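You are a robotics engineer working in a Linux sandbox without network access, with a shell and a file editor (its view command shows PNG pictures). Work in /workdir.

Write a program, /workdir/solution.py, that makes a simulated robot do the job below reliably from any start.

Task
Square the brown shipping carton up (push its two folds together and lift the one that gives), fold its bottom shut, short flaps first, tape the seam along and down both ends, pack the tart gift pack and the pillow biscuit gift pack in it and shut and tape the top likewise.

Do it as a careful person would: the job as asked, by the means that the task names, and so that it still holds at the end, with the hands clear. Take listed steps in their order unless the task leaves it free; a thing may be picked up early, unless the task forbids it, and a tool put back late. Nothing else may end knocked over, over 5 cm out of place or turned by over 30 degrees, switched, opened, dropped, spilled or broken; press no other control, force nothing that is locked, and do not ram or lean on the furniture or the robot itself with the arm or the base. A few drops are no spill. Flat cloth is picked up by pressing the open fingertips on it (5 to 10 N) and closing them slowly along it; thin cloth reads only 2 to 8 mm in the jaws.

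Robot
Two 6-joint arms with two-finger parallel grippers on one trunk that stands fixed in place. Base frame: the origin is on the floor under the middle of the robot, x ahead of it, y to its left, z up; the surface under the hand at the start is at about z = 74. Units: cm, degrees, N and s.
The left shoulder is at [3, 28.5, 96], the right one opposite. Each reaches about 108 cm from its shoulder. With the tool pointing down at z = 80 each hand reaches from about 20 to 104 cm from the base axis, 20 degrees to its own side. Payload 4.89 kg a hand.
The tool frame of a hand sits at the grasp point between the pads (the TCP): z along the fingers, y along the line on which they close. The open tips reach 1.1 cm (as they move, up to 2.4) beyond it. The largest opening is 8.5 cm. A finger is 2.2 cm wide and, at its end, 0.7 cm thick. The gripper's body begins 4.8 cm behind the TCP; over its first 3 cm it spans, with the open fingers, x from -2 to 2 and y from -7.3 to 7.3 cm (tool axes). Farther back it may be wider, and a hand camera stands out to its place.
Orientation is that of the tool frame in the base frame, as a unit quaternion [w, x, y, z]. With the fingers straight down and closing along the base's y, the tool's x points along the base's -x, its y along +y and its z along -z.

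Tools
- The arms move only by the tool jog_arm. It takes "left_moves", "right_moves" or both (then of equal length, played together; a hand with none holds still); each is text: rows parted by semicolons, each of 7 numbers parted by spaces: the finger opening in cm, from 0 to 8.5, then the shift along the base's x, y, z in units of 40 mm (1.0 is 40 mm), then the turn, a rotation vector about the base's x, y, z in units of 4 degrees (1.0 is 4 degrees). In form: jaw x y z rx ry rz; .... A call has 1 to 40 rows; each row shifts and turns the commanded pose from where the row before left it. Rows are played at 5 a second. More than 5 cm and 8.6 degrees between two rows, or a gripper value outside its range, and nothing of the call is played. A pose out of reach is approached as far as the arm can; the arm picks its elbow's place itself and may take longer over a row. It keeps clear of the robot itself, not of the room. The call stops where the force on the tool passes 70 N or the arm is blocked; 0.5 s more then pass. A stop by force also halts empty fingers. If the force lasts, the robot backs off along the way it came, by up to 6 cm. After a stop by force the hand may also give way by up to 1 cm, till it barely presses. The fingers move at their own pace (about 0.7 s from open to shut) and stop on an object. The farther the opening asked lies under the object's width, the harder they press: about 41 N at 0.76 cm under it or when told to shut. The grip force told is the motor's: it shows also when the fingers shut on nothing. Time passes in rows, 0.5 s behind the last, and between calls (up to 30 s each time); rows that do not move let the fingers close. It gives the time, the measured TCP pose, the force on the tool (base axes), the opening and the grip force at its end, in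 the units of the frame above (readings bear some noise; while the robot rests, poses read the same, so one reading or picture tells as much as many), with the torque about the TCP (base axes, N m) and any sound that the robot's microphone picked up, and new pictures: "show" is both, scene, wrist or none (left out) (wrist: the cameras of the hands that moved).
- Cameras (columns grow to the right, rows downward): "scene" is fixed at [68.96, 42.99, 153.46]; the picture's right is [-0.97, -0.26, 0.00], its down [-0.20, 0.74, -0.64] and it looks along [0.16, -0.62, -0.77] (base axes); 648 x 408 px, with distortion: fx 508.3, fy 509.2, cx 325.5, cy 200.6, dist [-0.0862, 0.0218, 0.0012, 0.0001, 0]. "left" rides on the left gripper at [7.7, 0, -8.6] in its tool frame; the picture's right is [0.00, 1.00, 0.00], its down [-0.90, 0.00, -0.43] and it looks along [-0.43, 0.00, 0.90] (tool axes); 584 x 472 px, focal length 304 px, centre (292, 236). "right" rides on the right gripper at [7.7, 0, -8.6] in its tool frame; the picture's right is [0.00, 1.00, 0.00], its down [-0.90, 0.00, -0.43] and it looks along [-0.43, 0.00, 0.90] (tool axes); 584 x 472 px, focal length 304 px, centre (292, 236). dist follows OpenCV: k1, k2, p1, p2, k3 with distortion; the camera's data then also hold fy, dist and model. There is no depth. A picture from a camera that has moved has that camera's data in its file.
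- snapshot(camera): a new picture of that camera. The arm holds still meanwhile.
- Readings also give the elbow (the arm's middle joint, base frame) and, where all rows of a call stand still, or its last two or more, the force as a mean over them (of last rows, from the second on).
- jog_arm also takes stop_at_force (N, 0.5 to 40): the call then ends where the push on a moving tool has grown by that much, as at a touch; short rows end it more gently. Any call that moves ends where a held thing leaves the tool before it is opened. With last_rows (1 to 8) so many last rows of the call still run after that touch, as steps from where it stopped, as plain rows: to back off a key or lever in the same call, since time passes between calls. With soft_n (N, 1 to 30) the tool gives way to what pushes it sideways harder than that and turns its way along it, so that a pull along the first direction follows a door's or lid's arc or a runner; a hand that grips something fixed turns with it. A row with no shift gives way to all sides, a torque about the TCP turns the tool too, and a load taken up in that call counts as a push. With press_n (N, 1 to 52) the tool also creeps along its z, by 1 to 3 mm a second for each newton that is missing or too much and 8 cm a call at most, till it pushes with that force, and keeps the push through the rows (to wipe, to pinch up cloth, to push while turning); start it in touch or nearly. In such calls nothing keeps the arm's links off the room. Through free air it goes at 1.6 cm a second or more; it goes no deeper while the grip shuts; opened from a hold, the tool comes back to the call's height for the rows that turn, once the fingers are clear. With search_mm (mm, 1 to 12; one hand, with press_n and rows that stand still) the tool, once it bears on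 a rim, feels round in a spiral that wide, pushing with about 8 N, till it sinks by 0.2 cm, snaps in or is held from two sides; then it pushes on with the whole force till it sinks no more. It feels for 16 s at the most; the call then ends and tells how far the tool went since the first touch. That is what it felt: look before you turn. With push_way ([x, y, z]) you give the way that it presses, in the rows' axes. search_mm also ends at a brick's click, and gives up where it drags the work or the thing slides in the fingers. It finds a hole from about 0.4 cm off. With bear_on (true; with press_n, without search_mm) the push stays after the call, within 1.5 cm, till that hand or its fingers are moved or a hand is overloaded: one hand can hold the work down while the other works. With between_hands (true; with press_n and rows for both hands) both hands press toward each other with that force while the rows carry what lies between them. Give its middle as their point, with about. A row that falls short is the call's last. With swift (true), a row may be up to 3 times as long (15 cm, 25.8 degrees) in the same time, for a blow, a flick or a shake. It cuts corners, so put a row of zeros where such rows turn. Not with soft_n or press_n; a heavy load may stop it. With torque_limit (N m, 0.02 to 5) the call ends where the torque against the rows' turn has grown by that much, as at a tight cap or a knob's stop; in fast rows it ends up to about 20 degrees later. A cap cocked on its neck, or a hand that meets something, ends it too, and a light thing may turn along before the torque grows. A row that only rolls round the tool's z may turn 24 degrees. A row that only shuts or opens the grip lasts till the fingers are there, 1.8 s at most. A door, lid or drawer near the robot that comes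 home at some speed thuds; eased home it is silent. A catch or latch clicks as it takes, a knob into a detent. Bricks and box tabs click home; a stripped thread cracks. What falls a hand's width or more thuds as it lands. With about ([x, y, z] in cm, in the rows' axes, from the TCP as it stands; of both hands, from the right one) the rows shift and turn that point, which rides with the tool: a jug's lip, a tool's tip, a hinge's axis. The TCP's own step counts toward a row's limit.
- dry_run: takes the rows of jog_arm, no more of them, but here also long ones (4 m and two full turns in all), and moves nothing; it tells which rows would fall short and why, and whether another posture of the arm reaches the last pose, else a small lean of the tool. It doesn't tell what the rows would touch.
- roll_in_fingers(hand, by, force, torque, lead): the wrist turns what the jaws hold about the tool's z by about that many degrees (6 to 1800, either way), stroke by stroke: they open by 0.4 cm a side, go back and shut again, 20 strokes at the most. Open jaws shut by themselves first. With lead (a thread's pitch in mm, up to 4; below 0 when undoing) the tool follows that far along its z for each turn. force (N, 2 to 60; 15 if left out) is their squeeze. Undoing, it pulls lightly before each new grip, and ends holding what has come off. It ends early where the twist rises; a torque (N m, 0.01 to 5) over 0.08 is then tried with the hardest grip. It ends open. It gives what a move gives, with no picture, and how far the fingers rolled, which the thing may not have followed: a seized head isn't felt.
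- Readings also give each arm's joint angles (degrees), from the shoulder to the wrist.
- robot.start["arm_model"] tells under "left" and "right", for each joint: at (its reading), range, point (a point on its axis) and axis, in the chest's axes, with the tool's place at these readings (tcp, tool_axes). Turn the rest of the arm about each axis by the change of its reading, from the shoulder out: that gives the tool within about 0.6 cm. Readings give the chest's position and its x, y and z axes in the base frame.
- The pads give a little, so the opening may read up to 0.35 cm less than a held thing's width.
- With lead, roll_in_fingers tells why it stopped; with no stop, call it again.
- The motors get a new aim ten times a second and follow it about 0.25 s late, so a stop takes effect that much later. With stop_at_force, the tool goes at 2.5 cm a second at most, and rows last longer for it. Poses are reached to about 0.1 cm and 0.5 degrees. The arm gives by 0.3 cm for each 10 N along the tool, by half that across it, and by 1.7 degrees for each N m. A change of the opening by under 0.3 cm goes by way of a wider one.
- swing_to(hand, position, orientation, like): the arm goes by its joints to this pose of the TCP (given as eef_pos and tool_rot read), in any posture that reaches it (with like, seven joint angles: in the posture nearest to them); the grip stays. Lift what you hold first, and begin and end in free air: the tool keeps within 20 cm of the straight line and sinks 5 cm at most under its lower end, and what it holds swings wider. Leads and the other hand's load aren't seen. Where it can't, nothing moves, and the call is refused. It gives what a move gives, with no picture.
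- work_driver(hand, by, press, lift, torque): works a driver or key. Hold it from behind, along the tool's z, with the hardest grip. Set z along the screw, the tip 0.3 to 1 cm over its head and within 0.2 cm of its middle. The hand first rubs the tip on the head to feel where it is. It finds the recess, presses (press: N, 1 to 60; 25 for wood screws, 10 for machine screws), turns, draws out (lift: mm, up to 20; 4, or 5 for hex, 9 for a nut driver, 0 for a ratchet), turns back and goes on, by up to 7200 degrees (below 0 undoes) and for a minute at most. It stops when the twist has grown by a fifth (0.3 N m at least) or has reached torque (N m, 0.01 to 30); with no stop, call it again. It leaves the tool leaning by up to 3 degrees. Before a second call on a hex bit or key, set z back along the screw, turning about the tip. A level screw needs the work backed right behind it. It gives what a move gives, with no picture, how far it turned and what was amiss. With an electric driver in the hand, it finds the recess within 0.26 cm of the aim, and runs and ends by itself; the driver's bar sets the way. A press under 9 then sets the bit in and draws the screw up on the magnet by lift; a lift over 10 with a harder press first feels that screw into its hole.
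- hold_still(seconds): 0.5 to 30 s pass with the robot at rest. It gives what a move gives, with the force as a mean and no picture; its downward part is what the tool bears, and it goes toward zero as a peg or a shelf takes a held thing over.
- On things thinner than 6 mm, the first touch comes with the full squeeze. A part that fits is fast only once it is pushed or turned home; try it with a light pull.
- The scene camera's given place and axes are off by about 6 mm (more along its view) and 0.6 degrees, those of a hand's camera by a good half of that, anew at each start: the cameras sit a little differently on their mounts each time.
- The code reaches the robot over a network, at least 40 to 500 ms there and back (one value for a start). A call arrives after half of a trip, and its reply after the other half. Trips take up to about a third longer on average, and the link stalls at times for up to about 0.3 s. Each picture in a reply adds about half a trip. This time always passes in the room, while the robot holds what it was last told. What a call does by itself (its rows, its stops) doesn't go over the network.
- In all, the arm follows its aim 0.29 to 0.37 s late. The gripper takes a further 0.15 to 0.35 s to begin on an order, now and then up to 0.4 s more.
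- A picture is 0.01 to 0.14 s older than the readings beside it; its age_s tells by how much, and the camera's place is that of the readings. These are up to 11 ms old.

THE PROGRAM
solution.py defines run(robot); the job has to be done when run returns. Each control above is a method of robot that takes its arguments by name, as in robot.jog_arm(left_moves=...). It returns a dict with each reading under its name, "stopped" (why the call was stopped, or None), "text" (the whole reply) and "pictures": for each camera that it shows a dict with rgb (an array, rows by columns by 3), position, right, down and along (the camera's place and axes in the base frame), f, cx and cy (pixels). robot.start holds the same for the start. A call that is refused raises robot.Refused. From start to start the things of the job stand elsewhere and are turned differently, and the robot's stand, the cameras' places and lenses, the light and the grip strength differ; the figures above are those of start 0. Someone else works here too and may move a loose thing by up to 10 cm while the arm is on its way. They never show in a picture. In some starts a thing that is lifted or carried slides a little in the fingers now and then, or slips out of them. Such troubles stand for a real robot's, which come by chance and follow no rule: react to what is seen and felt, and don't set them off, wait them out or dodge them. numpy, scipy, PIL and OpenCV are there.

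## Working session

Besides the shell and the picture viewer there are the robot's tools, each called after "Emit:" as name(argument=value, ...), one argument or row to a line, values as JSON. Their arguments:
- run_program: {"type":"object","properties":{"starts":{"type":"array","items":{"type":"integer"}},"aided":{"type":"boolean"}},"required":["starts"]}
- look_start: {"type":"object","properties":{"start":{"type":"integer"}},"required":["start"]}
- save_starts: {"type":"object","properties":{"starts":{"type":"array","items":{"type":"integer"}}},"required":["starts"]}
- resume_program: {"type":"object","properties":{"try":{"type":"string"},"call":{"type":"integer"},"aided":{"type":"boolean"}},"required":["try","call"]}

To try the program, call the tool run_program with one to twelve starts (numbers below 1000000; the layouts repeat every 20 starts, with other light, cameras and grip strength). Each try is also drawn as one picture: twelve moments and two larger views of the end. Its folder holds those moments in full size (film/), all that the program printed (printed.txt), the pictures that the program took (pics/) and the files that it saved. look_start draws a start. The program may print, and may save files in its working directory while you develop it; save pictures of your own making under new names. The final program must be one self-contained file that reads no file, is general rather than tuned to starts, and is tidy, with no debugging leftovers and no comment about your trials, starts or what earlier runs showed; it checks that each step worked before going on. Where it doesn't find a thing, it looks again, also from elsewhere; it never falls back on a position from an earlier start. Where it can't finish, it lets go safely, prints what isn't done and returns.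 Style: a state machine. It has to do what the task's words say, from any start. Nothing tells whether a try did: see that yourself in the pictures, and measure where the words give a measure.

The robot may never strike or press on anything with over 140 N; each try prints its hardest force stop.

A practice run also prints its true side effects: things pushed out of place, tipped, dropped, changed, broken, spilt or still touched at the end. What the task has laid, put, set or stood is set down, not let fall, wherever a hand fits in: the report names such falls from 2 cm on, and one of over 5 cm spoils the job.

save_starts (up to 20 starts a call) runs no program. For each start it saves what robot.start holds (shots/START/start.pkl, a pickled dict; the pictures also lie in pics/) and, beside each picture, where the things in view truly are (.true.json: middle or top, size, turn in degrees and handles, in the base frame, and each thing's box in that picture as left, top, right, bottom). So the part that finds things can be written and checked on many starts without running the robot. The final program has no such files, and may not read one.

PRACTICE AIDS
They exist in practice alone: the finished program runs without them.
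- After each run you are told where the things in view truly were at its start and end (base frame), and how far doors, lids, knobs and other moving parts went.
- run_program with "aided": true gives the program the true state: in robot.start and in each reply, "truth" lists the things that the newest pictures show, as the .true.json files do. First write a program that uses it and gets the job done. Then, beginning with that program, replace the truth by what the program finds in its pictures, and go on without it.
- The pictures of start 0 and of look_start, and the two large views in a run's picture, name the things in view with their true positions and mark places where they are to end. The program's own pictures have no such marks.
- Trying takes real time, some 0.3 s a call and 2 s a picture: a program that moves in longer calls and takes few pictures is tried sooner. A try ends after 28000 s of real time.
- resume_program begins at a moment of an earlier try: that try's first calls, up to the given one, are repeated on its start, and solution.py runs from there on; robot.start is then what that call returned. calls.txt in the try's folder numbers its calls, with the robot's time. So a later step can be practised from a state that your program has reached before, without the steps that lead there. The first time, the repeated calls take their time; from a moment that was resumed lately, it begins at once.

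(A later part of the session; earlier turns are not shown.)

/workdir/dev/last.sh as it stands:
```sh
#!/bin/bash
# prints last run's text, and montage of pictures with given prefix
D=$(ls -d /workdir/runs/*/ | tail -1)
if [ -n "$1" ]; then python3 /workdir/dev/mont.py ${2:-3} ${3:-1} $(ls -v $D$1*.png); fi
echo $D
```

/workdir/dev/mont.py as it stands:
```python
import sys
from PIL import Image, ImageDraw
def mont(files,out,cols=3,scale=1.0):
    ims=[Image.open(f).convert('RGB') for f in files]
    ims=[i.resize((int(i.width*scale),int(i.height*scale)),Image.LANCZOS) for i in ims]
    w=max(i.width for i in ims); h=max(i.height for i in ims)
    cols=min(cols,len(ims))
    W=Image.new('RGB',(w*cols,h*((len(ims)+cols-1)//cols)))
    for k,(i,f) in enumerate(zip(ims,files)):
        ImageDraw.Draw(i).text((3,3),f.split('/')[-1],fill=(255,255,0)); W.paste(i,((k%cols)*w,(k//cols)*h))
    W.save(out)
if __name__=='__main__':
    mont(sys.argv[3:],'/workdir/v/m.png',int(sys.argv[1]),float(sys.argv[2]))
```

```bash
cd /workdir; D=$(dev/last.sh); head -c -1400 $D/printed.txt
```

```text
{'left': np.float64(0.38111362259350584), 'right': np.float64(0.17585370289119168)}
#7 press t=13 L p[ 72.4 -18.8  77.4] F[-0.3 -0.9  3.4] T[-0.02 -0.02  0.01] w0.02 R p[ 75.7 -34.7  77.7] F[-1.  -0.1  4.9] T[0.02 0.06 0.02] w0.01
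#8 slid t=16 L p[ 71.6 -20.   77.4] F[0.2 1.7 5.1] T[0.03 0.   0.  ] w0.02 R p[ 72.  -36.3  77.6] F[2.  0.  4.5] T[ 0.01 -0.02  0.03] w0.01
#10 slid: ang [2.0]  K [ 72.8 -29.9  74.7] x[ 0.08 -1.    0.  ] z[-1.   -0.08 -0.  ]
[ 8.75 24.64  0.  ] -85.28595159157818
xc 17.82459983560167
#15 pop t=31 L p[ 71.4 -11.8  76.3] F[-0.6  0.2 -0.3] T[-0.01  0.02  0.02] w5.05 R p[ 74.5 -48.1  78. ] F[-1.1 -0.8 -0.8] T[-0.04 -0.01 -0.02] w4.99
#16 : ang [2.0]  K [ 72.8 -29.9  74.7] x[ 0.08 -1.    0.  ] z[-1.   -0.08 -0.  ]
#17 20 t=34 L p[ 71.4 -11.7  76.3] F[0. 0. 0.] T[-0.03 -0.02  0.  ] w5.05 R p[ 74.4 -47.7  80.4] F[ 0.7  0.  -0.1] T[-0.02 -0.04  0.  ] w4.99
#18 : ang [2.0]  K [ 72.8 -29.9  74.7] x[ 0.08 -1.    0.  ] z[-1.   -0.08 -0.  ]
#19 45 t=38 L p[ 71.4 -11.6  76.3] F[-0.7 -0.4  0.4] T[0.01 0.   0.03] w5.05 R p[ 74.1 -44.8  85.6] F[-0.7  0.1 -1.1] T[ 0.01  0.04 -0.03] w4.99
#20 : ang [2.0]  K [ 72.8 -29.9  74.7] x[ 0.08 -1.    0.  ] z[-1.   -0.08 -0.  ]
#21 70 t=41 L p[ 71.3 -10.9  76.6] F[ 0.1 -0.3 -0.2] T[-0.01 -0.03  0.  ] w5.05 R p[ 73.8 -39.8  88.8] F[-0.4 -0.6 -0.9] T[-0.03 -0.04 -0.02] w4.99
#22 : ang [2.0]  K [ 72.8 -29.9  74.7] x[ 0.08 -1.    0.  ] z[-1.   -0.08 -0.  ]
#23 90 t=45 L p[ 71.3 -10.6  76.6] F[ 0.6 -0.3 -0.5] T[0.   0.06 0.  ] w5.05 R p[ 73.3 -35.1  89.6] F[-0.4 -0.1  0.8] T[-0.01  0.02  0.02] w4.99
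#24 : ang [2.0]  K [ 72.8 -29.9  74.7] x[ 0.08 -1.    0.  ] z[-1.   -0.08 -0.  ]
#25 70 t=48 L p[ 71.3 -10.9  76.6] F[ 0.8  0.4 -0.2] T[ 0.03  0.   -0.01] w5.05 R p[ 73.7 -39.8  88.8] F[ 0.7  0.  -0.5] T[0.01 0.01 0.  ] w4.99
#26 : ang [2.0]  K [ 72.8 -29.9  74.7] x[ 0.08 -1.    0.  ] z[-1.   -0.08 -0.  ]
#27 45 t=52 L p[ 71.4 -11.6  76.3] F[0.  0.5 0.5] T[-0.03 -0.02  0.04] w5.05 R p[ 74.1 -44.9  85.6] F[ 0.   0.2 -0.2] T[-0.01 -0.01  0.  ] w4.99
#28 : ang [2.0]  K [ 72.8 -29.9  74.7] x[ 0.08 -1.    0.  ] z[-1.   -0.08 -0.  ]
#31 free: ang [2.0]  K [ 72.8 -29.9  74.7] x[ 0.08 -1.    0.  ] z[-1.   -0.08 -0.  ]
  !32 stopped in row 9 (right hand): the arm was blocked (forearm on something outside); the commanded pose is now t the right forearm leant on something, up to 48 N
  !33 stopped in row 4 (right hand): the arm was blocked; the commanded pose is now the measured one the right forearm leant on something, up to 19 N
#35 pre: ang [2.0]  K [ 72.8 -29.9  74.7] x[ 0.08 -1.    0.  ] z[-1.   -0.08 -0.  ]
  !36 stopped in row 3 (right hand): the arm was blocked (forearm on something outside); the commanded pose is now t the right forearm leant on something, up to 27 N
#37 grip t=69 L p[ 63.4 -14.3  92.1] F[ 0.1  0.4 -1.4] T[ 0.   -0.01 -0.03] w0.01 R p[ 65.8 -41.8  91.3] F[-0.7  0.5  0.5] T[0.02 0.02 0.  ] w0.01
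#38 : ang [2.0]  K [ 72.8 -29.9  74.7] x[ 0.08 -1.    0.  ] z[-1.   -0.08 -0.  ]
  !39  right hand out of reach, approached as far as the arm can: row 14 (row 14: joint 4 at its end (1 is at the shoulder); short by 0.9 cm and 5.0 degrees)
#39 90 t=73 L p[ 61.7 -19.3  79.3] F[ 0.  -0.2 -0.1] T[ 0.01  0.02 -0.01] w0.01 R p[ 63.8 -41.   79.8] F[ 0.3 -0.8 -0.9] T[-0.01  0.   -0.04] w0.01
#40 : ang [2.0]  K [ 72.8 -29.9  74.7] x[ 0.08 -1.    0.  ] z[-1.   -0.08 -0.  ]
#41 105 t=76 L p[ 61.8 -19.3  79.2] F[-0.2  0.1 -0.3] T[0. 0. 0.] w0.01 R p[ 63.9 -41.   79.8] F[ 0.3 -0.1 -0.4] T[ 0.03 -0.03 -0.06] w0.01
#42 : ang [2.0]  K [ 72.8 -29.9  74.7] x[ 0.08 -1.    0.  ] z[-1.   -0.08 -0.  ]
#43 120 t=79 L p[ 61.8 -19.3  79.2] F[ 0.  -0.9 -0.2] T[-0.04  0.   -0.03] w0.01 R p[ 63.8 -41.   79.8] F[-0.5 -0.9 -0.4] T[ 0.02  0.05 -0.04] w0.01
#44 : ang [2.0]  K [ 72.8 -29.9  74.7] x[ 0.08 -1.    0.  ] z[-1.   -0.08 -0.  ]
#45 135 t=82 L p[ 61.7 -19.4  79.2] F[ 0.5 -0.2 -0.2] T[-0.01 -0.03 -0.03] w0.01 R p[ 63.8 -41.   79.9] F[ 0.   0.5 -0.5] T[ 0.04  0.01 -0.01] w0.01
#46 : ang [2.0]  K [ 72.8 -29.9  74.7] x[ 0.08 -1.    0.  ] z[-1.   -0.08 -0.  ]
#47 120 t=85 L p[ 61.7 -19.3  79.2] F[-0.9  0.5 -0.2] T[-0.01 -0.03  0.03] w0.01 R p[ 63.8 -41.1  79.9] F[-0.8 -0.7  0.6] T[ 0.   -0.01 -0.02] w0.01
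#48 : ang [2.0]  K [ 72.8 -29.9  74.7] x[ 0.08 -1.    0.  ] z[-1.   -0.08 -0.  ]
#49 110 t=88 L p[ 61.8 -19.4  79.3] F[ 0.4  0.4 -0.2] T[
```

```bash
cd /workdir && cat dev/src/10_base.py dev/src/20_rig.py
```

```text
import cv2
import numpy as np
from scipy import ndimage, optimize
from scipy.spatial.transform import Rotation

# ---------------------------------------------------------------- geometry

X, Y, Z = np.eye(3)
HANDS = ("left", "right")


def vec(*values):
    return np.array(values, float)


def unit(v):
    return np.asarray(v, float) / np.linalg.norm(v)


def sin(degrees):
    return np.sin(np.radians(degrees))


def cos(degrees):
    return np.cos(np.radians(degrees))


def wrap(degrees, period=360.0):
    return (degrees + period / 2) % period - period / 2


def shift(*v):
    """A pose (4 x 4) that only shifts."""
    m = np.eye(4)
    m[:3, 3] = v[0] if len(v) == 1 else v
    return m


def turn(axis, degrees):
    """A pose that only turns."""
    m = np.eye(4)
    m[:3, :3] = Rotation.from_rotvec(unit(axis) * np.radians(degrees)).as_matrix()
    return m


def facing(z, x):
    """The turn whose z axis is z and whose x axis is as near to x as can be."""
    z = unit(z)
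    x = unit(x - z * np.dot(x, z))
    m = np.eye(4)
    m[:3, :3] = np.stack([x, np.cross(z, x), z], 1)
    return m


def place(pose, points):
    return np.asarray(points, float) @ pose[:3, :3].T + pose[:3, 3]


def inverse(pose):
    return np.linalg.inv(pose)


def heading(pose):
    return np.degrees(np.arctan2(pose[1, 0], pose[0, 0]))


def between(a, b):
    """Shift and rotation vector (degrees) that lead from pose a to pose b."""
    return b[:3, 3] - a[:3, 3], np.degrees(Rotation.from_matrix(b[:3, :3] @ a[:3, :3].T).as_rotvec())


def blend(a, b, part):
    d, w = between(a, b)
    m = a.copy()
    m[:3, :3] = Rotation.from_rotvec(np.radians(w * part)).as_matrix() @ a[:3, :3]
    m[:3, 3] += d * part
    return m


def steps(first, last, longest):
    """Evenly spaced values after first, up to and including last."""
    return np.linspace(first, last, int(np.ceil(abs(last - first) / longest - 1e-6)) + 1)[1:]


DOWN = facing(-Z, -X)


# ---------------------------------------------------------------- the two arms

class Trouble(Exception):
    """A step did not work and cannot be mended."""


def tip_reach(jaw):
    """How far the fingertips stand beyond the tool's centre point."""
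    return float(np.interp(jaw, [0, 2, 4, 5, 6, 7, 8.5], [2.36, 2.35, 2.2, 2.08, 1.9, 1.65, 1.12]))


class Rig:
    """Moves the hands through poses and keeps the newest readings."""

    def __init__(self, robot):
        self.robot = robot
        self.now = robot.start
        self.aim = {h: self.pose(h) for h in HANDS}
        self.jaw = {h: min(8.5, self.width(h)) for h in HANDS}

    def pose(self, hand):
        w, x, y, z = self.now[hand + "_tool_rot"]
        m = shift(self.now[hand + "_eef_pos"])
        m[:3, :3] = Rotation.from_quat([x, y, z, w]).as_matrix()
        return m

    def force(self, hand):
        return np.array(self.now[hand + "_wrist_force"], float)

    def torque(self, hand):
        return np.array(self.now[hand + "_torque"], float)

    def width(self, hand):
        return float(self.now[hand + "_gripper_width"])

    def move(self, left=None, right=None, jaw=None, step=3.0, swing=6.0, rest=0, **options):
        """Goes through a pose or a list of poses with one hand or both; tells why it stopped, if it did.

        jaw is one opening for the moving hands, or one for each by name. step (cm) and swing
        (degrees) are the longest row; rest rows stand still at the end.
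        """
        ways = {h: [w] if isinstance(w, np.ndarray) else list(w)
                for h, w in zip(HANDS, (left, right)) if w is not None}
        if jaw is not None:
            self.jaw.update(jaw if isinstance(jaw, dict) else {h: jaw for h in ways})
        count = max(len(w) for w in ways.values())
        at = {h: self.aim[h] for h in ways}
        rows = []
        for i in range(count):
            to = {h: w[min(i, len(w) - 1)] for h, w in ways.items()}
            gaps = [between(at[h], to[h]) for h in ways]
            n = max(1, *(int(np.ceil(max(np.linalg.norm(d) / step, np.linalg.norm(w) / swing) - 1e-6))
                         for d, w in gaps))
            rows += [{h: blend(at[h], to[h], (k + 1) / n) for h in ways} for k in range(n)]
            at = to
        rows += [at] * rest
        for first in range(0, len(rows), 40):
            stopped = self._play(rows[first:first + 40], options)
            if stopped:
                return stopped
        return None

    def _play(self, rows, options):
        moves = {}
        for hand in rows[0]:
            lines = []
            for row in rows:
                d, w = between(self.aim[hand], row[hand])
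                lines.append(" ".join("%.5f" % v for v in (self.jaw[hand], *(d / 4), *(w / 4))))
                self.aim[hand] = row[hand]
            moves[hand + "_moves"] = "; ".join(lines)
        self.now = self.robot.jog_arm(**moves, **options)
        if self.now["stopped"]:
            for hand in HANDS:
                if hand in rows[0] or hand + " hand" in self.now["stopped"]:
                    self.aim[hand] = self.pose(hand)
        return self.now["stopped"]

    def grip(self, hands, jaw, rest=5):
        self.move(**{h: self.aim[h] for h in hands}, jaw=jaw, rest=rest)

    def settle(self, seconds=0.6):
        self.now = self.robot.hold_still(seconds=seconds)

    def picture(self, camera):
        return self.robot.snapshot(camera=camera)["pictures"][camera]
```

```bash
cd /workdir && cat dev/aid.py dev/e1.py dev/build.py dev/last.sh
```

```text
import pickle, sys
from PIL import Image
np.set_printoptions(precision=2, suppress=True, linewidth=200)
class Spy:
    """wraps robot: logs calls, collects truth"""
    def __init__(s,robot): s.r=robot; s.start=robot.start; s.Refused=robot.Refused; s.T={}; s.last=robot.start; s.n=0; s.verbose=True; s.take(robot.start)
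    def take(s,r):
        for t in r.get('truth') or []: s.T[t['name'].replace('brown shipping carton','C')]=t
        if 'left_eef_pos' in r: s.last=r
        return r
    def __getattr__(s,name):
        def f(**k):
            r=s.take(getattr(s.r,name)(**k)); s.n+=1
            if name in('jog_arm','swing_to'):
                known=('t:','left_','right_','chest','picture','stopped','left joints','right joints','stops so far','hardest press')
                ex=' | '.join(l for l in r['text'].split('\n') if l and not l.startswith(known))[:260]
                st=r['stopped'] or ''
                if 'changed by as much' in st: st='touch'
                if ex or (st and st!='touch'): print('  !%d'%s.n,st[:110],ex)
            return r
        return f
    def see(s,cams=('scene',),name=None):
        s.T={}
        for c in cams:
            r=s.snapshot(camera=c)
            if name: save(r['pictures'][c],name+('_'+c[0] if len(cams)>1 else ''),r.get('truth'))
        return s.T
    def state(s,tag='',cams=('scene',),name=None):
        T=s.see(cams,name); c=T.get('C')
        w=[t['now'] for k,t in T.items() if k in('C left wall','C right wall')]+[180-t['now'] for k,t in T.items() if k=='C back wall']
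        fl=' '.join('%s=%.0f'%(k[2].upper()+k.split()[2][0],t['now']) for k,t in sorted(T.items()) if 'flap' in k and abs(t['now'])>.5)
        K=s.K()
        print('#%d %s:'%(s.n,tag),'ang',w[:1],fl,'' if K is None else 'K %s x%s z%s'%(K[:3,3].round(1),K[:3,0].round(2),K[:3,2].round(2)))
    def K(s):
        """tube frame from whatever parts are seen: x to right wall, y to back wall, z to bottom"""
        T=s.T; w=[t['now'] for k,t in T.items() if k in('C left wall','C right wall')]+[180-t['now'] for k,t in T.items() if k=='C back wall']
        if not w: return None
        a=w[0]; d=vec(cos(a),sin(a),0); n=vec(-sin(a),cos(a),0)
        W={'front':(-7*d-.175*Y,5.05,Y),'back':(7*d+.175*Y,5.05,-Y),'left':(-10*X+.175*n,4.65,-n),'right':(10*X-.175*n,4.65,n)}
        P=[];Q=[]
        for k,(c,h,inw) in W.items():
            t=T.get('C' if k=='front' else 'C %s wall'%k)
            if t: P.append(c); Q.append(t['centre'])
            for e,g in(('bottom',1),('top',-1)):
                t=T.get('C %s %s flap'%(k,e))
                if t: P+= [c+g*h*Z, c+g*(h+3.6*cos(t['now']))*Z+3.6*sin(t['now'])*inw]; Q+=[t['pivot'],t['centre']]
        P=np.array(P);Q=np.array(Q)
        if len(P)<3 or np.linalg.svd(P-P.mean(0))[1][1]<1: return None
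        R,_=Rotation.align_vectors(Q-Q.mean(0),P-P.mean(0)); K=np.eye(4); K[:3,:3]=R.as_matrix(); K[:3,3]=Q.mean(0)-K[:3,:3]@P.mean(0); s.ang=a
        return K
    def feel(s,tag='',hs=HANDS):
        r=s.last
        print('#%d %s t=%.0f'%(s.n,tag,r['t']),*['%s p%s F%s T%s w%.2f'%(h[0].upper(),np.round(r[h+'_eef_pos'],1),np.array(r[h+'_wrist_force']),np.array(r[h+'_torque']),r[h+'_gripper_width']) for h in hs])
def save(p,name,truth=None):
    Image.fromarray(np.asarray(p['rgb']).astype('uint8')).save(name+'.png'); pickle.dump(dict(pic=p,truth=truth),open(name+'.pkl','wb'))
TABLE=74.
def lean(toward,deg,camera):
    """tool whose body leans toward a level direction"""
    return facing(-Z*cos(deg)-unit(toward)*sin(deg),camera)
def tip(point,ori,jaw,x=0.,y=0.):
    return shift(point)@ori@shift(-x,-y,-tip_reach(jaw))
def slide(g,r,F,goal):
    # F: frame of the flat carton's middle on the table (x to the right fold)
    def hands(F,z):
        return dict(left=tip(place(F,[-9,0,z+.75]),lean(vec(-.5,1,0),25,-X),0),right=tip(place(F,[6,0,z+1.0]),lean(vec(-.5,-1,0),10,-X),0))
    g.move(**hands(F,14),jaw=0); g.move(**hands(F,1.5))
    for h in HANDS:
        g.move(**{h:hands(F,-1.2)[h]},stop_at_force=3,step=.3)
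    z={h:g.aim[h][2,3]-hands(F,0)[h][2,3]-.2 for h in HANDS}; print(z)
    at=lambda F:{h:hands(F,z[h])[h] for h in HANDS}
    g.move(**at(F),rest=3); r.feel('press')
    W=[at(blend(F,goal,t)) for t in steps(0,1,.1)]
    g.move(**{h:[w[h] for w in W] for h in HANDS},step=1); r.feel('slid')
    g.move(**hands(goal,8))
def square(g,r,F):
    ex=F[:3,0]
    def L(x,deg): return tip(place(F,[x,0,.15+2.2*sin(deg)]),lean(-ex,deg,-ex*1+0*Z) ,5,x=-1.1)
    def R(x,z): return tip(place(F,[x,0,z]),lean(ex,20,ex),5,x=-1.1)
    g.move(left=shift(0,0,7)@L(-17.8,0),right=shift(0,0,7)@R(18,.84),jaw=5)
    g.move(left=L(-17.8,0),right=R(18,.84),step=1.5)
    g.move(left=L(-17.,0),step=.5)
    g.move(right=R(15,.84),stop_at_force=5,step=.15)
    xc=(place(g.aim['right'],[-1.1,0,tip_reach(5)])-F[:3,3])@ex; print('xc',xc)
    g.move(right=[R(xc-.5,.84),R(xc-.6,2.4),R(xc-1.2,2.5)],step=.3,rest=3); r.feel('pop'); r.state()
    def pair(a):
        deg=np.interp(a,[45,80],[0,26]); h=.15+2.2*sin(deg)
        xl=-17+min(0,-.35*sin(a)) if h<.6 else -17+(h-.35)/np.tan(np.radians(a))-.35/sin(a)
        give=np.interp(a,[8,25,45],[1.1,.7,.4])
        return L(xl,deg),R(xc-14+14*cos(a)-give*cos(a/2),.35+14*sin(a)-give*sin(a/2)*.8)
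    a0=9
    for a1 in (20,45,70,90,70,45):
        W=[pair(a) for a in steps(a0,a1,3)]; a0=a1
        g.move(left=[w[0] for w in W],right=[w[1] for w in W],rest=2); r.feel(a1); r.state()
    g.move(left=shift(-1.5*ex+Z)@g.aim['left'],right=shift(2.5*ex)@g.aim['right'],step=.5)
    g.move(left=shift(0,0,20)@g.aim['left'],right=shift(0,0,10)@g.aim['right'])
    r.state('free')
def flap_grips(K,a):
    d=vec(cos(a),sin(a),0); n=vec(-sin(a),cos(a),0)
    return {h:K@shift(s*(10*X-.175*n)+10.85*Z)@facing(-Z,-d) for h,s in zip(HANDS,(-1,1))}
def both(W): return {h:[w[h] for w in W] for h in HANDS}
def run(robot):
    r=Spy(robot); g=Rig(r); r.see(('scene','right'))
    gx,gy=r.T['blue tape gun']['centre'][:2]; O=vec(gx-15.3,gy,TABLE)
    c=r.T['C']; F=shift(*c['centre'][:2],TABLE)@turn(Z,c['yaw'])@shift(7,0,0)
    goal=shift(O+[8,24.5,0])@turn(Z,-90)
    slide(g,r,F,goal); r.state('slid'); K=r.K(); F=shift(*K[:2,3],TABLE)@turn(Z,heading(K)); print(F[:3,3]-O,heading(F))
    square(g,r,F)
    K=r.K(); a=r.ang
    G=flap_grips(K,a)
    g.move(**{h:shift(-14,0,14)@G[h]@turn(Y,35) for h in HANDS},jaw=4)
    g.move(**{h:G[h]@shift(0,0,-6) for h in HANDS}); r.state('pre',('left','right'),'pre')
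    g.move(**G,step=1.5); g.grip(HANDS,0); r.feel('grip'); r.state()
    K1=shift(0,0,74+7.35+2-K[2,3])@K
    g.move(**both([flap_grips(blend(K,K1,t),a+(90-a)*t) for t in steps(0,1,.1)]),rest=3); r.feel(90); r.state()
    a=90
    for a1 in (105,120,135,120,110,100,90,80,70):
        g.move(**both([flap_grips(K1,x) for x in steps(a,a1,5)]),rest=4); a=a1; r.feel(a1); r.state()
import sys,glob
src=''.join(open(f).read() for f in sorted(glob.glob('/workdir/dev/src/*.py')))
if len(sys.argv)>1: src+='\n\n'+open('/workdir/dev/aid.py').read()+'\n\n'+''.join(open(f).read()+'\n' for f in sys.argv[1:])
open('/workdir/solution.py','w').write(src)
#!/bin/bash
# prints last run's text, and montage of pictures with given prefix
D=$(ls -d /workdir/runs/*/ | tail -1)
if [ -n "$1" ]; then python3 /workdir/dev/mont.py ${2:-3} ${3:-1} $(ls -v $D$1*.png); fi
echo $D
```

```bash
cd /workdir && cat dev/kin.py dev/cam.py; ls -la . dev runs shots/0 shots/0/pics; cat shots/10/pics/*scene.true.json | head -c 5000
```

```text
import numpy as np, pickle
from lib import *
M=pickle.load(open('/workdir/shots/0/start.pkl','rb'))['arm_model']
IDX=[0,1,3,4,5,6]
def rod(a,t):
    K=np.array([[0,-a[2],a[1]],[a[2],0,-a[0]],[-a[1],a[0],0]]); return np.eye(3)+np.sin(t)*K+(1-np.cos(t))*K@K
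class Arm:
    def __init__(s,h):
        m=M[h]; s.h=h; s.q0=np.array(m['at'])[IDX]; s.P=np.array(m['point'])[IDX]+[0,0,96]; s.ax=np.array([unit(a) for a in np.array(m['axis'])[IDX]])
        s.tcp=np.array(m['tcp'])+[0,0,96]; s.Rt=np.array(m['tool_axes']).T; s.lim=np.array(m['range'])[IDX]
    def fk(s,q):
        R=np.eye(3); t=np.zeros(3); P=[];AX=[]
        for i in range(6):
            p=R@s.P[i]+t; a=R@s.ax[i]; P.append(p); AX.append(a)
            Q=rod(a,np.radians(q[i]-s.q0[i])); R=Q@R; t=Q@(t-p)+p
        return R@s.tcp+t,R@s.Rt,np.array(P),np.array(AX)
    def ik(s,p,R,q):
        q=np.array(q,float)
        for it in range(40):
            p1,R1,P,AX=s.fk(q); e=np.r_[p-p1,20*Rot.from_matrix(R@R1.T).as_rotvec()]
            if np.linalg.norm(e)<.02: break
            J=np.vstack([np.cross(AX,p1-P).T,20*AX.T]); d=np.degrees(np.linalg.solve(J.T@J+1.*np.eye(6),J.T@e))
            q=np.clip(q+d*min(1,15/np.abs(d).max()),s.lim[:,0],s.lim[:,1])
        return q,np.linalg.norm(e)
    def track(s,way,q=None):
        q=s.q0 if q is None else q; out=[]
        for p,R in way:
            p0,R0,_,_=s.fk(q); w=Rot.from_matrix(R@R0.T).as_rotvec(); n=int(max(np.linalg.norm(p-p0)/5,np.linalg.norm(w)/.2))+1
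            for k in range(1,n+1): q,e=s.ik(p0+(p-p0)*k/n,Rot.from_rotvec(w*k/n).as_matrix()@R0,q)
            out.append((q,e))
        return out
    def balls(s,q,jaw=4):
        p,R,P,AX=s.fk(q); inw=unit(P[4]-P[3]); S=[]
        def cap(a,b,r,name):
            for t in np.linspace(0,1,int(np.linalg.norm(b-a)/2)+2): S.append((*(a+(b-a)*t),r,name))
        cap(P[1],P[2]+inw*13.2,6,0); cap(P[2]-inw*1,P[2]+inw*14,6,0)
        cap(P[2],P[3],4.5,1); cap(P[3]-inw*2,P[4],4.3,2)
        w=p-R[:,2]*24.2; d=unit(w-P[4]); cap(P[4]-d*2,w,4.2,3); cap(w-R[:,2]*2,p-R[:,2]*12,4,4)
        L=lambda x,y,z: p+R@A(x,y,z)
        cap(L(4,0,-11.5),L(8,0,-9.9),1.9,5); cap(L(-4,0,-11),L(-4,0,-9.5),2.1,5)
        for g in (1,-1):
            cap(L(0,g*(jaw/2+.4),1.2),L(0,g*(jaw/2+.6),-1),1.,6); cap(L(0,g*(jaw/2+1.2),-2.5),L(0,g*5.6,-7),1.6,5); cap(L(0,g*5.6,-7),L(0,0,-8),1.8,5)
        return np.array(S)
ARM={h:Arm(h) for h in ('left','right')}
def gap(a,b):
    D=np.linalg.norm(a[:,None,:3]-b[None,:,:3],axis=2)-a[:,None,3]-b[None,:,3]; i,j=np.unravel_index(D.argmin(),D.shape); return round(D[i,j],1),int(a[i,4]),int(b[j,4])
def boxgap(S,c,R,half):
    d=np.abs((S[:,:3]-c)@R)-half; D=np.linalg.norm(np.maximum(d,0),axis=1)+np.minimum(d.max(1),0)-S[:,3]; return round(D.min(),1),int(S[D.argmin(),4])
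def room(S,gun):
    gx,gy=gun
    wall=(S[:,1]-S[:,3]).min()-(gy-20.5)
    tab=boxgap(S[S[:,4]<6],A(gx+18.7,gy+21.5,72),np.eye(3),A(34,41,2))[0]
    leaf=boxgap(S,A(gx+28,gy+25,87.3),Ry(33),A(.5,32,16))[0]
    return dict(wall=round(wall,1),table=tab,leaf=leaf)
import numpy as np, cv2, pickle
def ray(p,uv):
    uv=np.atleast_2d(np.asarray(uv,float))
    K=np.array([[p['f'],0,p['cx']],[0,p.get('fy',p['f']),p['cy']],[0,0,1]])
    n=cv2.undistortPoints(uv.reshape(-1,1,2),K,np.asarray(p.get('dist',np.zeros(5)),float)).reshape(-1,2)
    return n[:,:1]*np.asarray(p['right'])+n[:,1:]*np.asarray(p['down'])+np.asarray(p['along'])
def onz(p,uv,z):
    d=ray(p,uv); o=np.asarray(p['position']); return o+d*((z-o[2])/d[:,2])[:,None]
def proj(p,P):
    P=np.asarray(P,float); sh=P.shape[:-1]; d=P.reshape(-1,3)-np.asarray(p['position'])
    z=d@np.asarray(p['along']); x=d@np.asarray(p['right'])/z; y=d@np.asarray(p['down'])/z
    if p.get('dist') is not None:
        k1,k2,p1,p2,k3=p['dist']; r=x*x+y*y; g=1+k1*r+k2*r*r+k3*r**3
        x,y=x*g+2*p1*x*y+p2*(r+2*x*x),y*g+p1*(r+2*y*y)+2*p2*x*y
    return np.stack([p['f']*x+p['cx'],p.get('fy',p['f'])*y+p['cy']],-1).reshape(*sh,2)
def ortho(p,x0,x1,y0,y1,z,res,grid=0):
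    # up in the picture = +x, left = +y
    xs=np.arange(x1,x0,-res); ys=np.arange(y1,y0,-res)
    X,Y=np.meshgrid(xs,ys,indexing='ij'); uv=proj(p,np.stack([X,Y,X*0+z],-1)).astype('float32')
    im=cv2.remap(np.asarray(p['rgb']).astype('uint8'),uv[...,0],uv[...,1],cv2.INTER_CUBIC)
    if grid:
        o=im.copy()
        for x in np.arange(np.ceil(x0/grid)*grid,x1,grid):
            r=int(round((x1-x)/res)); cv2.line(o,(0,r),(im.shape[1],r),(255,255,0),1); cv2.putText(im,'%g'%x,(0,r),0,.4,(255,255,255))
        for y in np.arange(np.ceil(y0/grid)*grid,y1,grid):
            c=int(round((y1-y)/res)); cv2.line(o,(c,0),(c,im.shape[0]),(255,255,0),1); cv2.putText(im,'%g'%y,(c,10),0,.4,(255,255,255))
        im=cv2.addWeighted(o,.3,im,.7,0)
    return im
def load(f): return pickle.load(open(f,'rb'))['pic']
def plane(p,o,ea,eb,a0,a1,b0,b1,res,grid=0,gain=1.):
    # picture right = ea, picture up = eb
    As=np.arange(a0,a1,res); Bs=np.arange(b1,b0,-res)
    Bb,Aa=np.meshgrid(Bs,As,indexing='ij'); P=np.asarray(o)+Aa[...,None]*np.asarray(ea)+Bb[...,None]*np.asarray(eb)
    uv=proj(p,P).astype('float32')
    im=cv2.remap(np.asarray(p['rgb']).astype('uint8'),uv[...,0],uv[...,1],cv2.INTER_CUBIC)
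    im=(255*np.clip(im/255.,0,1)**(1/gain)).astype('uint8')
    if grid:
        q=im.copy()
        for x in np.arange(np.ceil(b0/grid)*grid,b1,grid):
            r=int(round((b1-x)/res)); cv2.line(q,(0,r),(im.shape[1],r),(255,255,0),1); cv2.putText(im,'%g'%x,(0,r),0,.4,(255,255,255))
        for y in np.arange(np.ceil(a0/grid)*grid,a1,grid):
            c=int(round((y-a0)/res)); cv2.line(q,(c,0),(c,im.shape[0]),(255,255,0),1); cv2.putText(im,'%g'%y,(c,10),0,.4,(255,255,255))
        im=cv2.addWeighted(q,.25,im,.75,0)
    return im
.:
total 52
drwxr-xr-x  8 agent agent  4096 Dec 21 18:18 .
drwxr-xr-x 22 root  root   4096 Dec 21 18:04 ..
drwxr-xr-x  4 agent agent  4096 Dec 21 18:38 dev
drwxr-xr-x  2 agent agent  4096 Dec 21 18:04 pics
drwxr-xr-x 10 agent agent  4096 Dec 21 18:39 runs
drwxr-xr-x 22 agent agent  4096 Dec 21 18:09 shots
-rw-r--r--  1 agent agent 12262 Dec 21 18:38 solution.py
drwxr-xr-x  3 agent agent  4096 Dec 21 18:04 start0
-rw-r--r--  1 agent agent   804 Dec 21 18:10 tools_truth.py
drwxr-xr-x  2 agent agent  4096 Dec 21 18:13 v

dev:
total 56
drwxr-xr-x 4 agent agent 4096 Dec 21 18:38 .
drwxr-xr-x 8 agent agent 4096 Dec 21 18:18 ..
drwxr-xr-x 2 agent agent 4096 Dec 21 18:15 __pycache__
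-rw-r--r-- 1 agent agent 3385 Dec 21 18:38 aid.py
-rw-r--r-- 1 agent agent  265 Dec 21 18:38 build.py
-rw-r--r-- 1 agent agent 2695 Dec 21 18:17 cam.py
-rw-r--r-- 1 agent agent 3451 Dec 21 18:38 e1.py
-rw-r--r-- 1 agent agent 3041 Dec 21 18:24 kin.py
-rwxr-xr-x 1 agent agent  215 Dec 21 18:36 last.sh
-rw-r--r-- 1 agent agent 1341 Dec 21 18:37 layouts.py
-rw-r--r-- 1 agent agent 4524 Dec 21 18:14 lib.py
-rw-r--r-- 1 agent agent  648 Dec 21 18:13 mont.py
drwxr-xr-x 2 agent agent 4096 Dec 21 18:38 src

runs:
total 40
drwxr-xr-x 10 agent agent 4096 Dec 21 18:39 .
drwxr-xr-x  8 agent agent 4096 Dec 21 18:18 ..
drwxr-xr-x  4 agent agent 4096 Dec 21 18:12 002_start3
drwxr-xr-x  4 agent agent 4096 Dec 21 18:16 003_start19
drwxr-xr-x  4 agent agent 4096 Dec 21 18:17 004_start19
drwxr-xr-x  4 agent agent 4096 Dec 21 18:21 005_start19
drwxr-xr-x  4 agent agent 4096 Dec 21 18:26 006_start19
drwxr-xr-x  4 agent agent 4096 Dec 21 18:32 007_start19
drwxr-xr-x  4 agent agent 4096 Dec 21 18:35 008_start19
drwxr-xr-x  4 agent agent 4096 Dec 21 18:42 009_start10

shots/0:
total 2408
drwxr-xr-x  3 agent agent    4096 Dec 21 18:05 .
drwxr-xr-x 22 agent agent    4096 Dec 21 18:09 ..
drwxr-xr-x  2 agent agent    4096 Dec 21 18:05 pics
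-rw-r--r--  1 agent agent 2451798 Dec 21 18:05 start.pkl

shots/0/pics:
total 1000
drwxr-xr-x 2 agent agent   4096 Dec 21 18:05 .
drwxr-xr-x 3 agent agent   4096 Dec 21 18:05 ..
-rw-r--r-- 1 agent agent    195 Jan  1  1970 000_left.json
-rw-r--r-- 1 agent agent 299873 Jan  1  1970 000_left.png
-rw-r--r-- 1 agent agent   2488 Jan  1  1970 000_left.true.json
-rw-r--r-- 1 agent agent    194 Jan  1  1970 000_right.json
-rw-r--r-- 1 agent agent 331913 Jan  1  1970 000_right.png
-rw-r--r-- 1 agent agent   2560 Jan  1  1970 000_right.true.json
-rw-r--r-- 1 agent agent    274 Jan  1  1970 000_scene.json
-rw-r--r-- 1 agent agent 350321 Jan  1  1970 000_scene.png
-rw-r--r-- 1 agent agent   2530 Jan  1  1970 000_scene.true.json
{"time_s": 0.0, "things": [{"name": "brown shipping carton", "centre": [73.2, -21.6, 74.2], "size": [20.0, 10.1, 0.4], "yaw": -78.0, "tilt": 0, "foot_top_z": [74.0, 74.3]}, {"name": "tart gift pack", "centre": [71.9, -1.6, 75.9], "size": [12.5, 5.6, 3.8], "yaw": -90.0, "tilt": 0, "foot_top_z": [74.0, 77.8], "box": [258, 208, 319, 242]}, {"name": "brown shipping carton inside", "top": [68.8, -22.5, 81.3], "size": [18.8, 12.8], "yaw": -78.0}, {"name": "pillow biscuit gift pack", "centre": [93.2, 2.0, 75.9], "size": [12.5, 5.6, 3.8], "yaw": 173.0, "tilt": 0, "foot_top_z": [74.0, 77.8], "box": [253, 111, 283, 167]}, {"name": "brown shipping carton back bottom flap", "centre": [67.7, -37.1, 75.1], "handles": [[65.7, -40.8, 75.1]], "moves": "turns", "axis": [0.21, -0.98, 0.0], "pivot": [71.2, -36.3, 75.1], "now": 0.0, "shut_open": [90.0, 0.0], "box": [404, 205, 491, 259]}, {"name": "brown shipping carton front bottom flap", "centre": [64.8, -23.4, 74.2], "handles": [[61.4, -20.8, 74.2]], "moves": "turns", "axis": [-0.21, 0.98, 0.0], "pivot": [68.3, -22.6, 74.2], "now":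 0.0, "shut_open": [90.0, 0.0], "box": [344, 230, 438, 279]}, {"name": "brown shipping carton left bottom flap", "centre": [64.5, -20.3, 74.8], "handles": [[62.3, -23.1, 74.9]], "moves": "turns", "axis": [0.21, -0.98, 0.03], "pivot": [68.0, -19.6, 74.8], "now": 0.0, "shut_open": [90.0, 0.0], "box": [344, 228, 413, 277]}, {"name": "brown shipping carton back wall", "centre": [76.2, -35.2, 75.1], "moves": "turns", "axis": [-0.98, -0.21, 0.0], "pivot": [78.3, -45.0, 74.9], "now": 178.0, "shut_open": [90.0, 0.0], "box": [387, 164, 486, 230]}, {"name": "brown shipping carton left wall", "centre": [72.6, -18.6, 74.8], "moves": "turns", "axis": [-0.98, -0.21, 0.0], "pivot": [74.0, -25.5, 74.9], "now": 2.0, "shut_open": [90.0, 0.0], "box": [329, 189, 403, 247]}, {"name": "brown shipping carton back top flap", "centre": [84.6, -33.4, 75.1], "handles": [[87.3, -32.8, 75.1]], "moves": "turns", "axis": [-0.21, 0.98, 0.0], "pivot": [81.1, -34.2, 75.1], "now": 0.0, "shut_open": [90.0, 0.0], "box": [379, 139, 467, 187]}, {"name": "blue tape gun", "centre": [79.4, -54.5, 76.9], "size": [30.7, 12.5, 5.8], "yaw": 2.0, "tilt": 0, "foot_top_z": [74.0, 79.8], "handles": [[70.1, -56.6, 76.9]], "box": [484, 107, 538, 195]}, {"name": "brown shipping carton front top flap", "centre": [81.6, -19.7, 74.2], "handles": [[84.3, -19.2, 74.2]], "moves": "turns", "axis": [0.21, -0.98, 0.0], "pivot": [78.2, -20.5, 74.2], "now": 0.0, "shut_open": [90.0, 0.0], "box": [321, 162, 388, 204]}, {"name": "brown shipping carton left top flap", "centre": [80.6, -16.9, 74.8], "handles": [[83.3, -16.3, 74.8]], "moves": "turns", "axis": [-0.21, 0.98, -0.03], "pivot": [77.1, -17.6, 74.8], "now": 0.0, "shut_open": [90.0, 0.0], "box": [321, 163, 387, 207]}]}
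```

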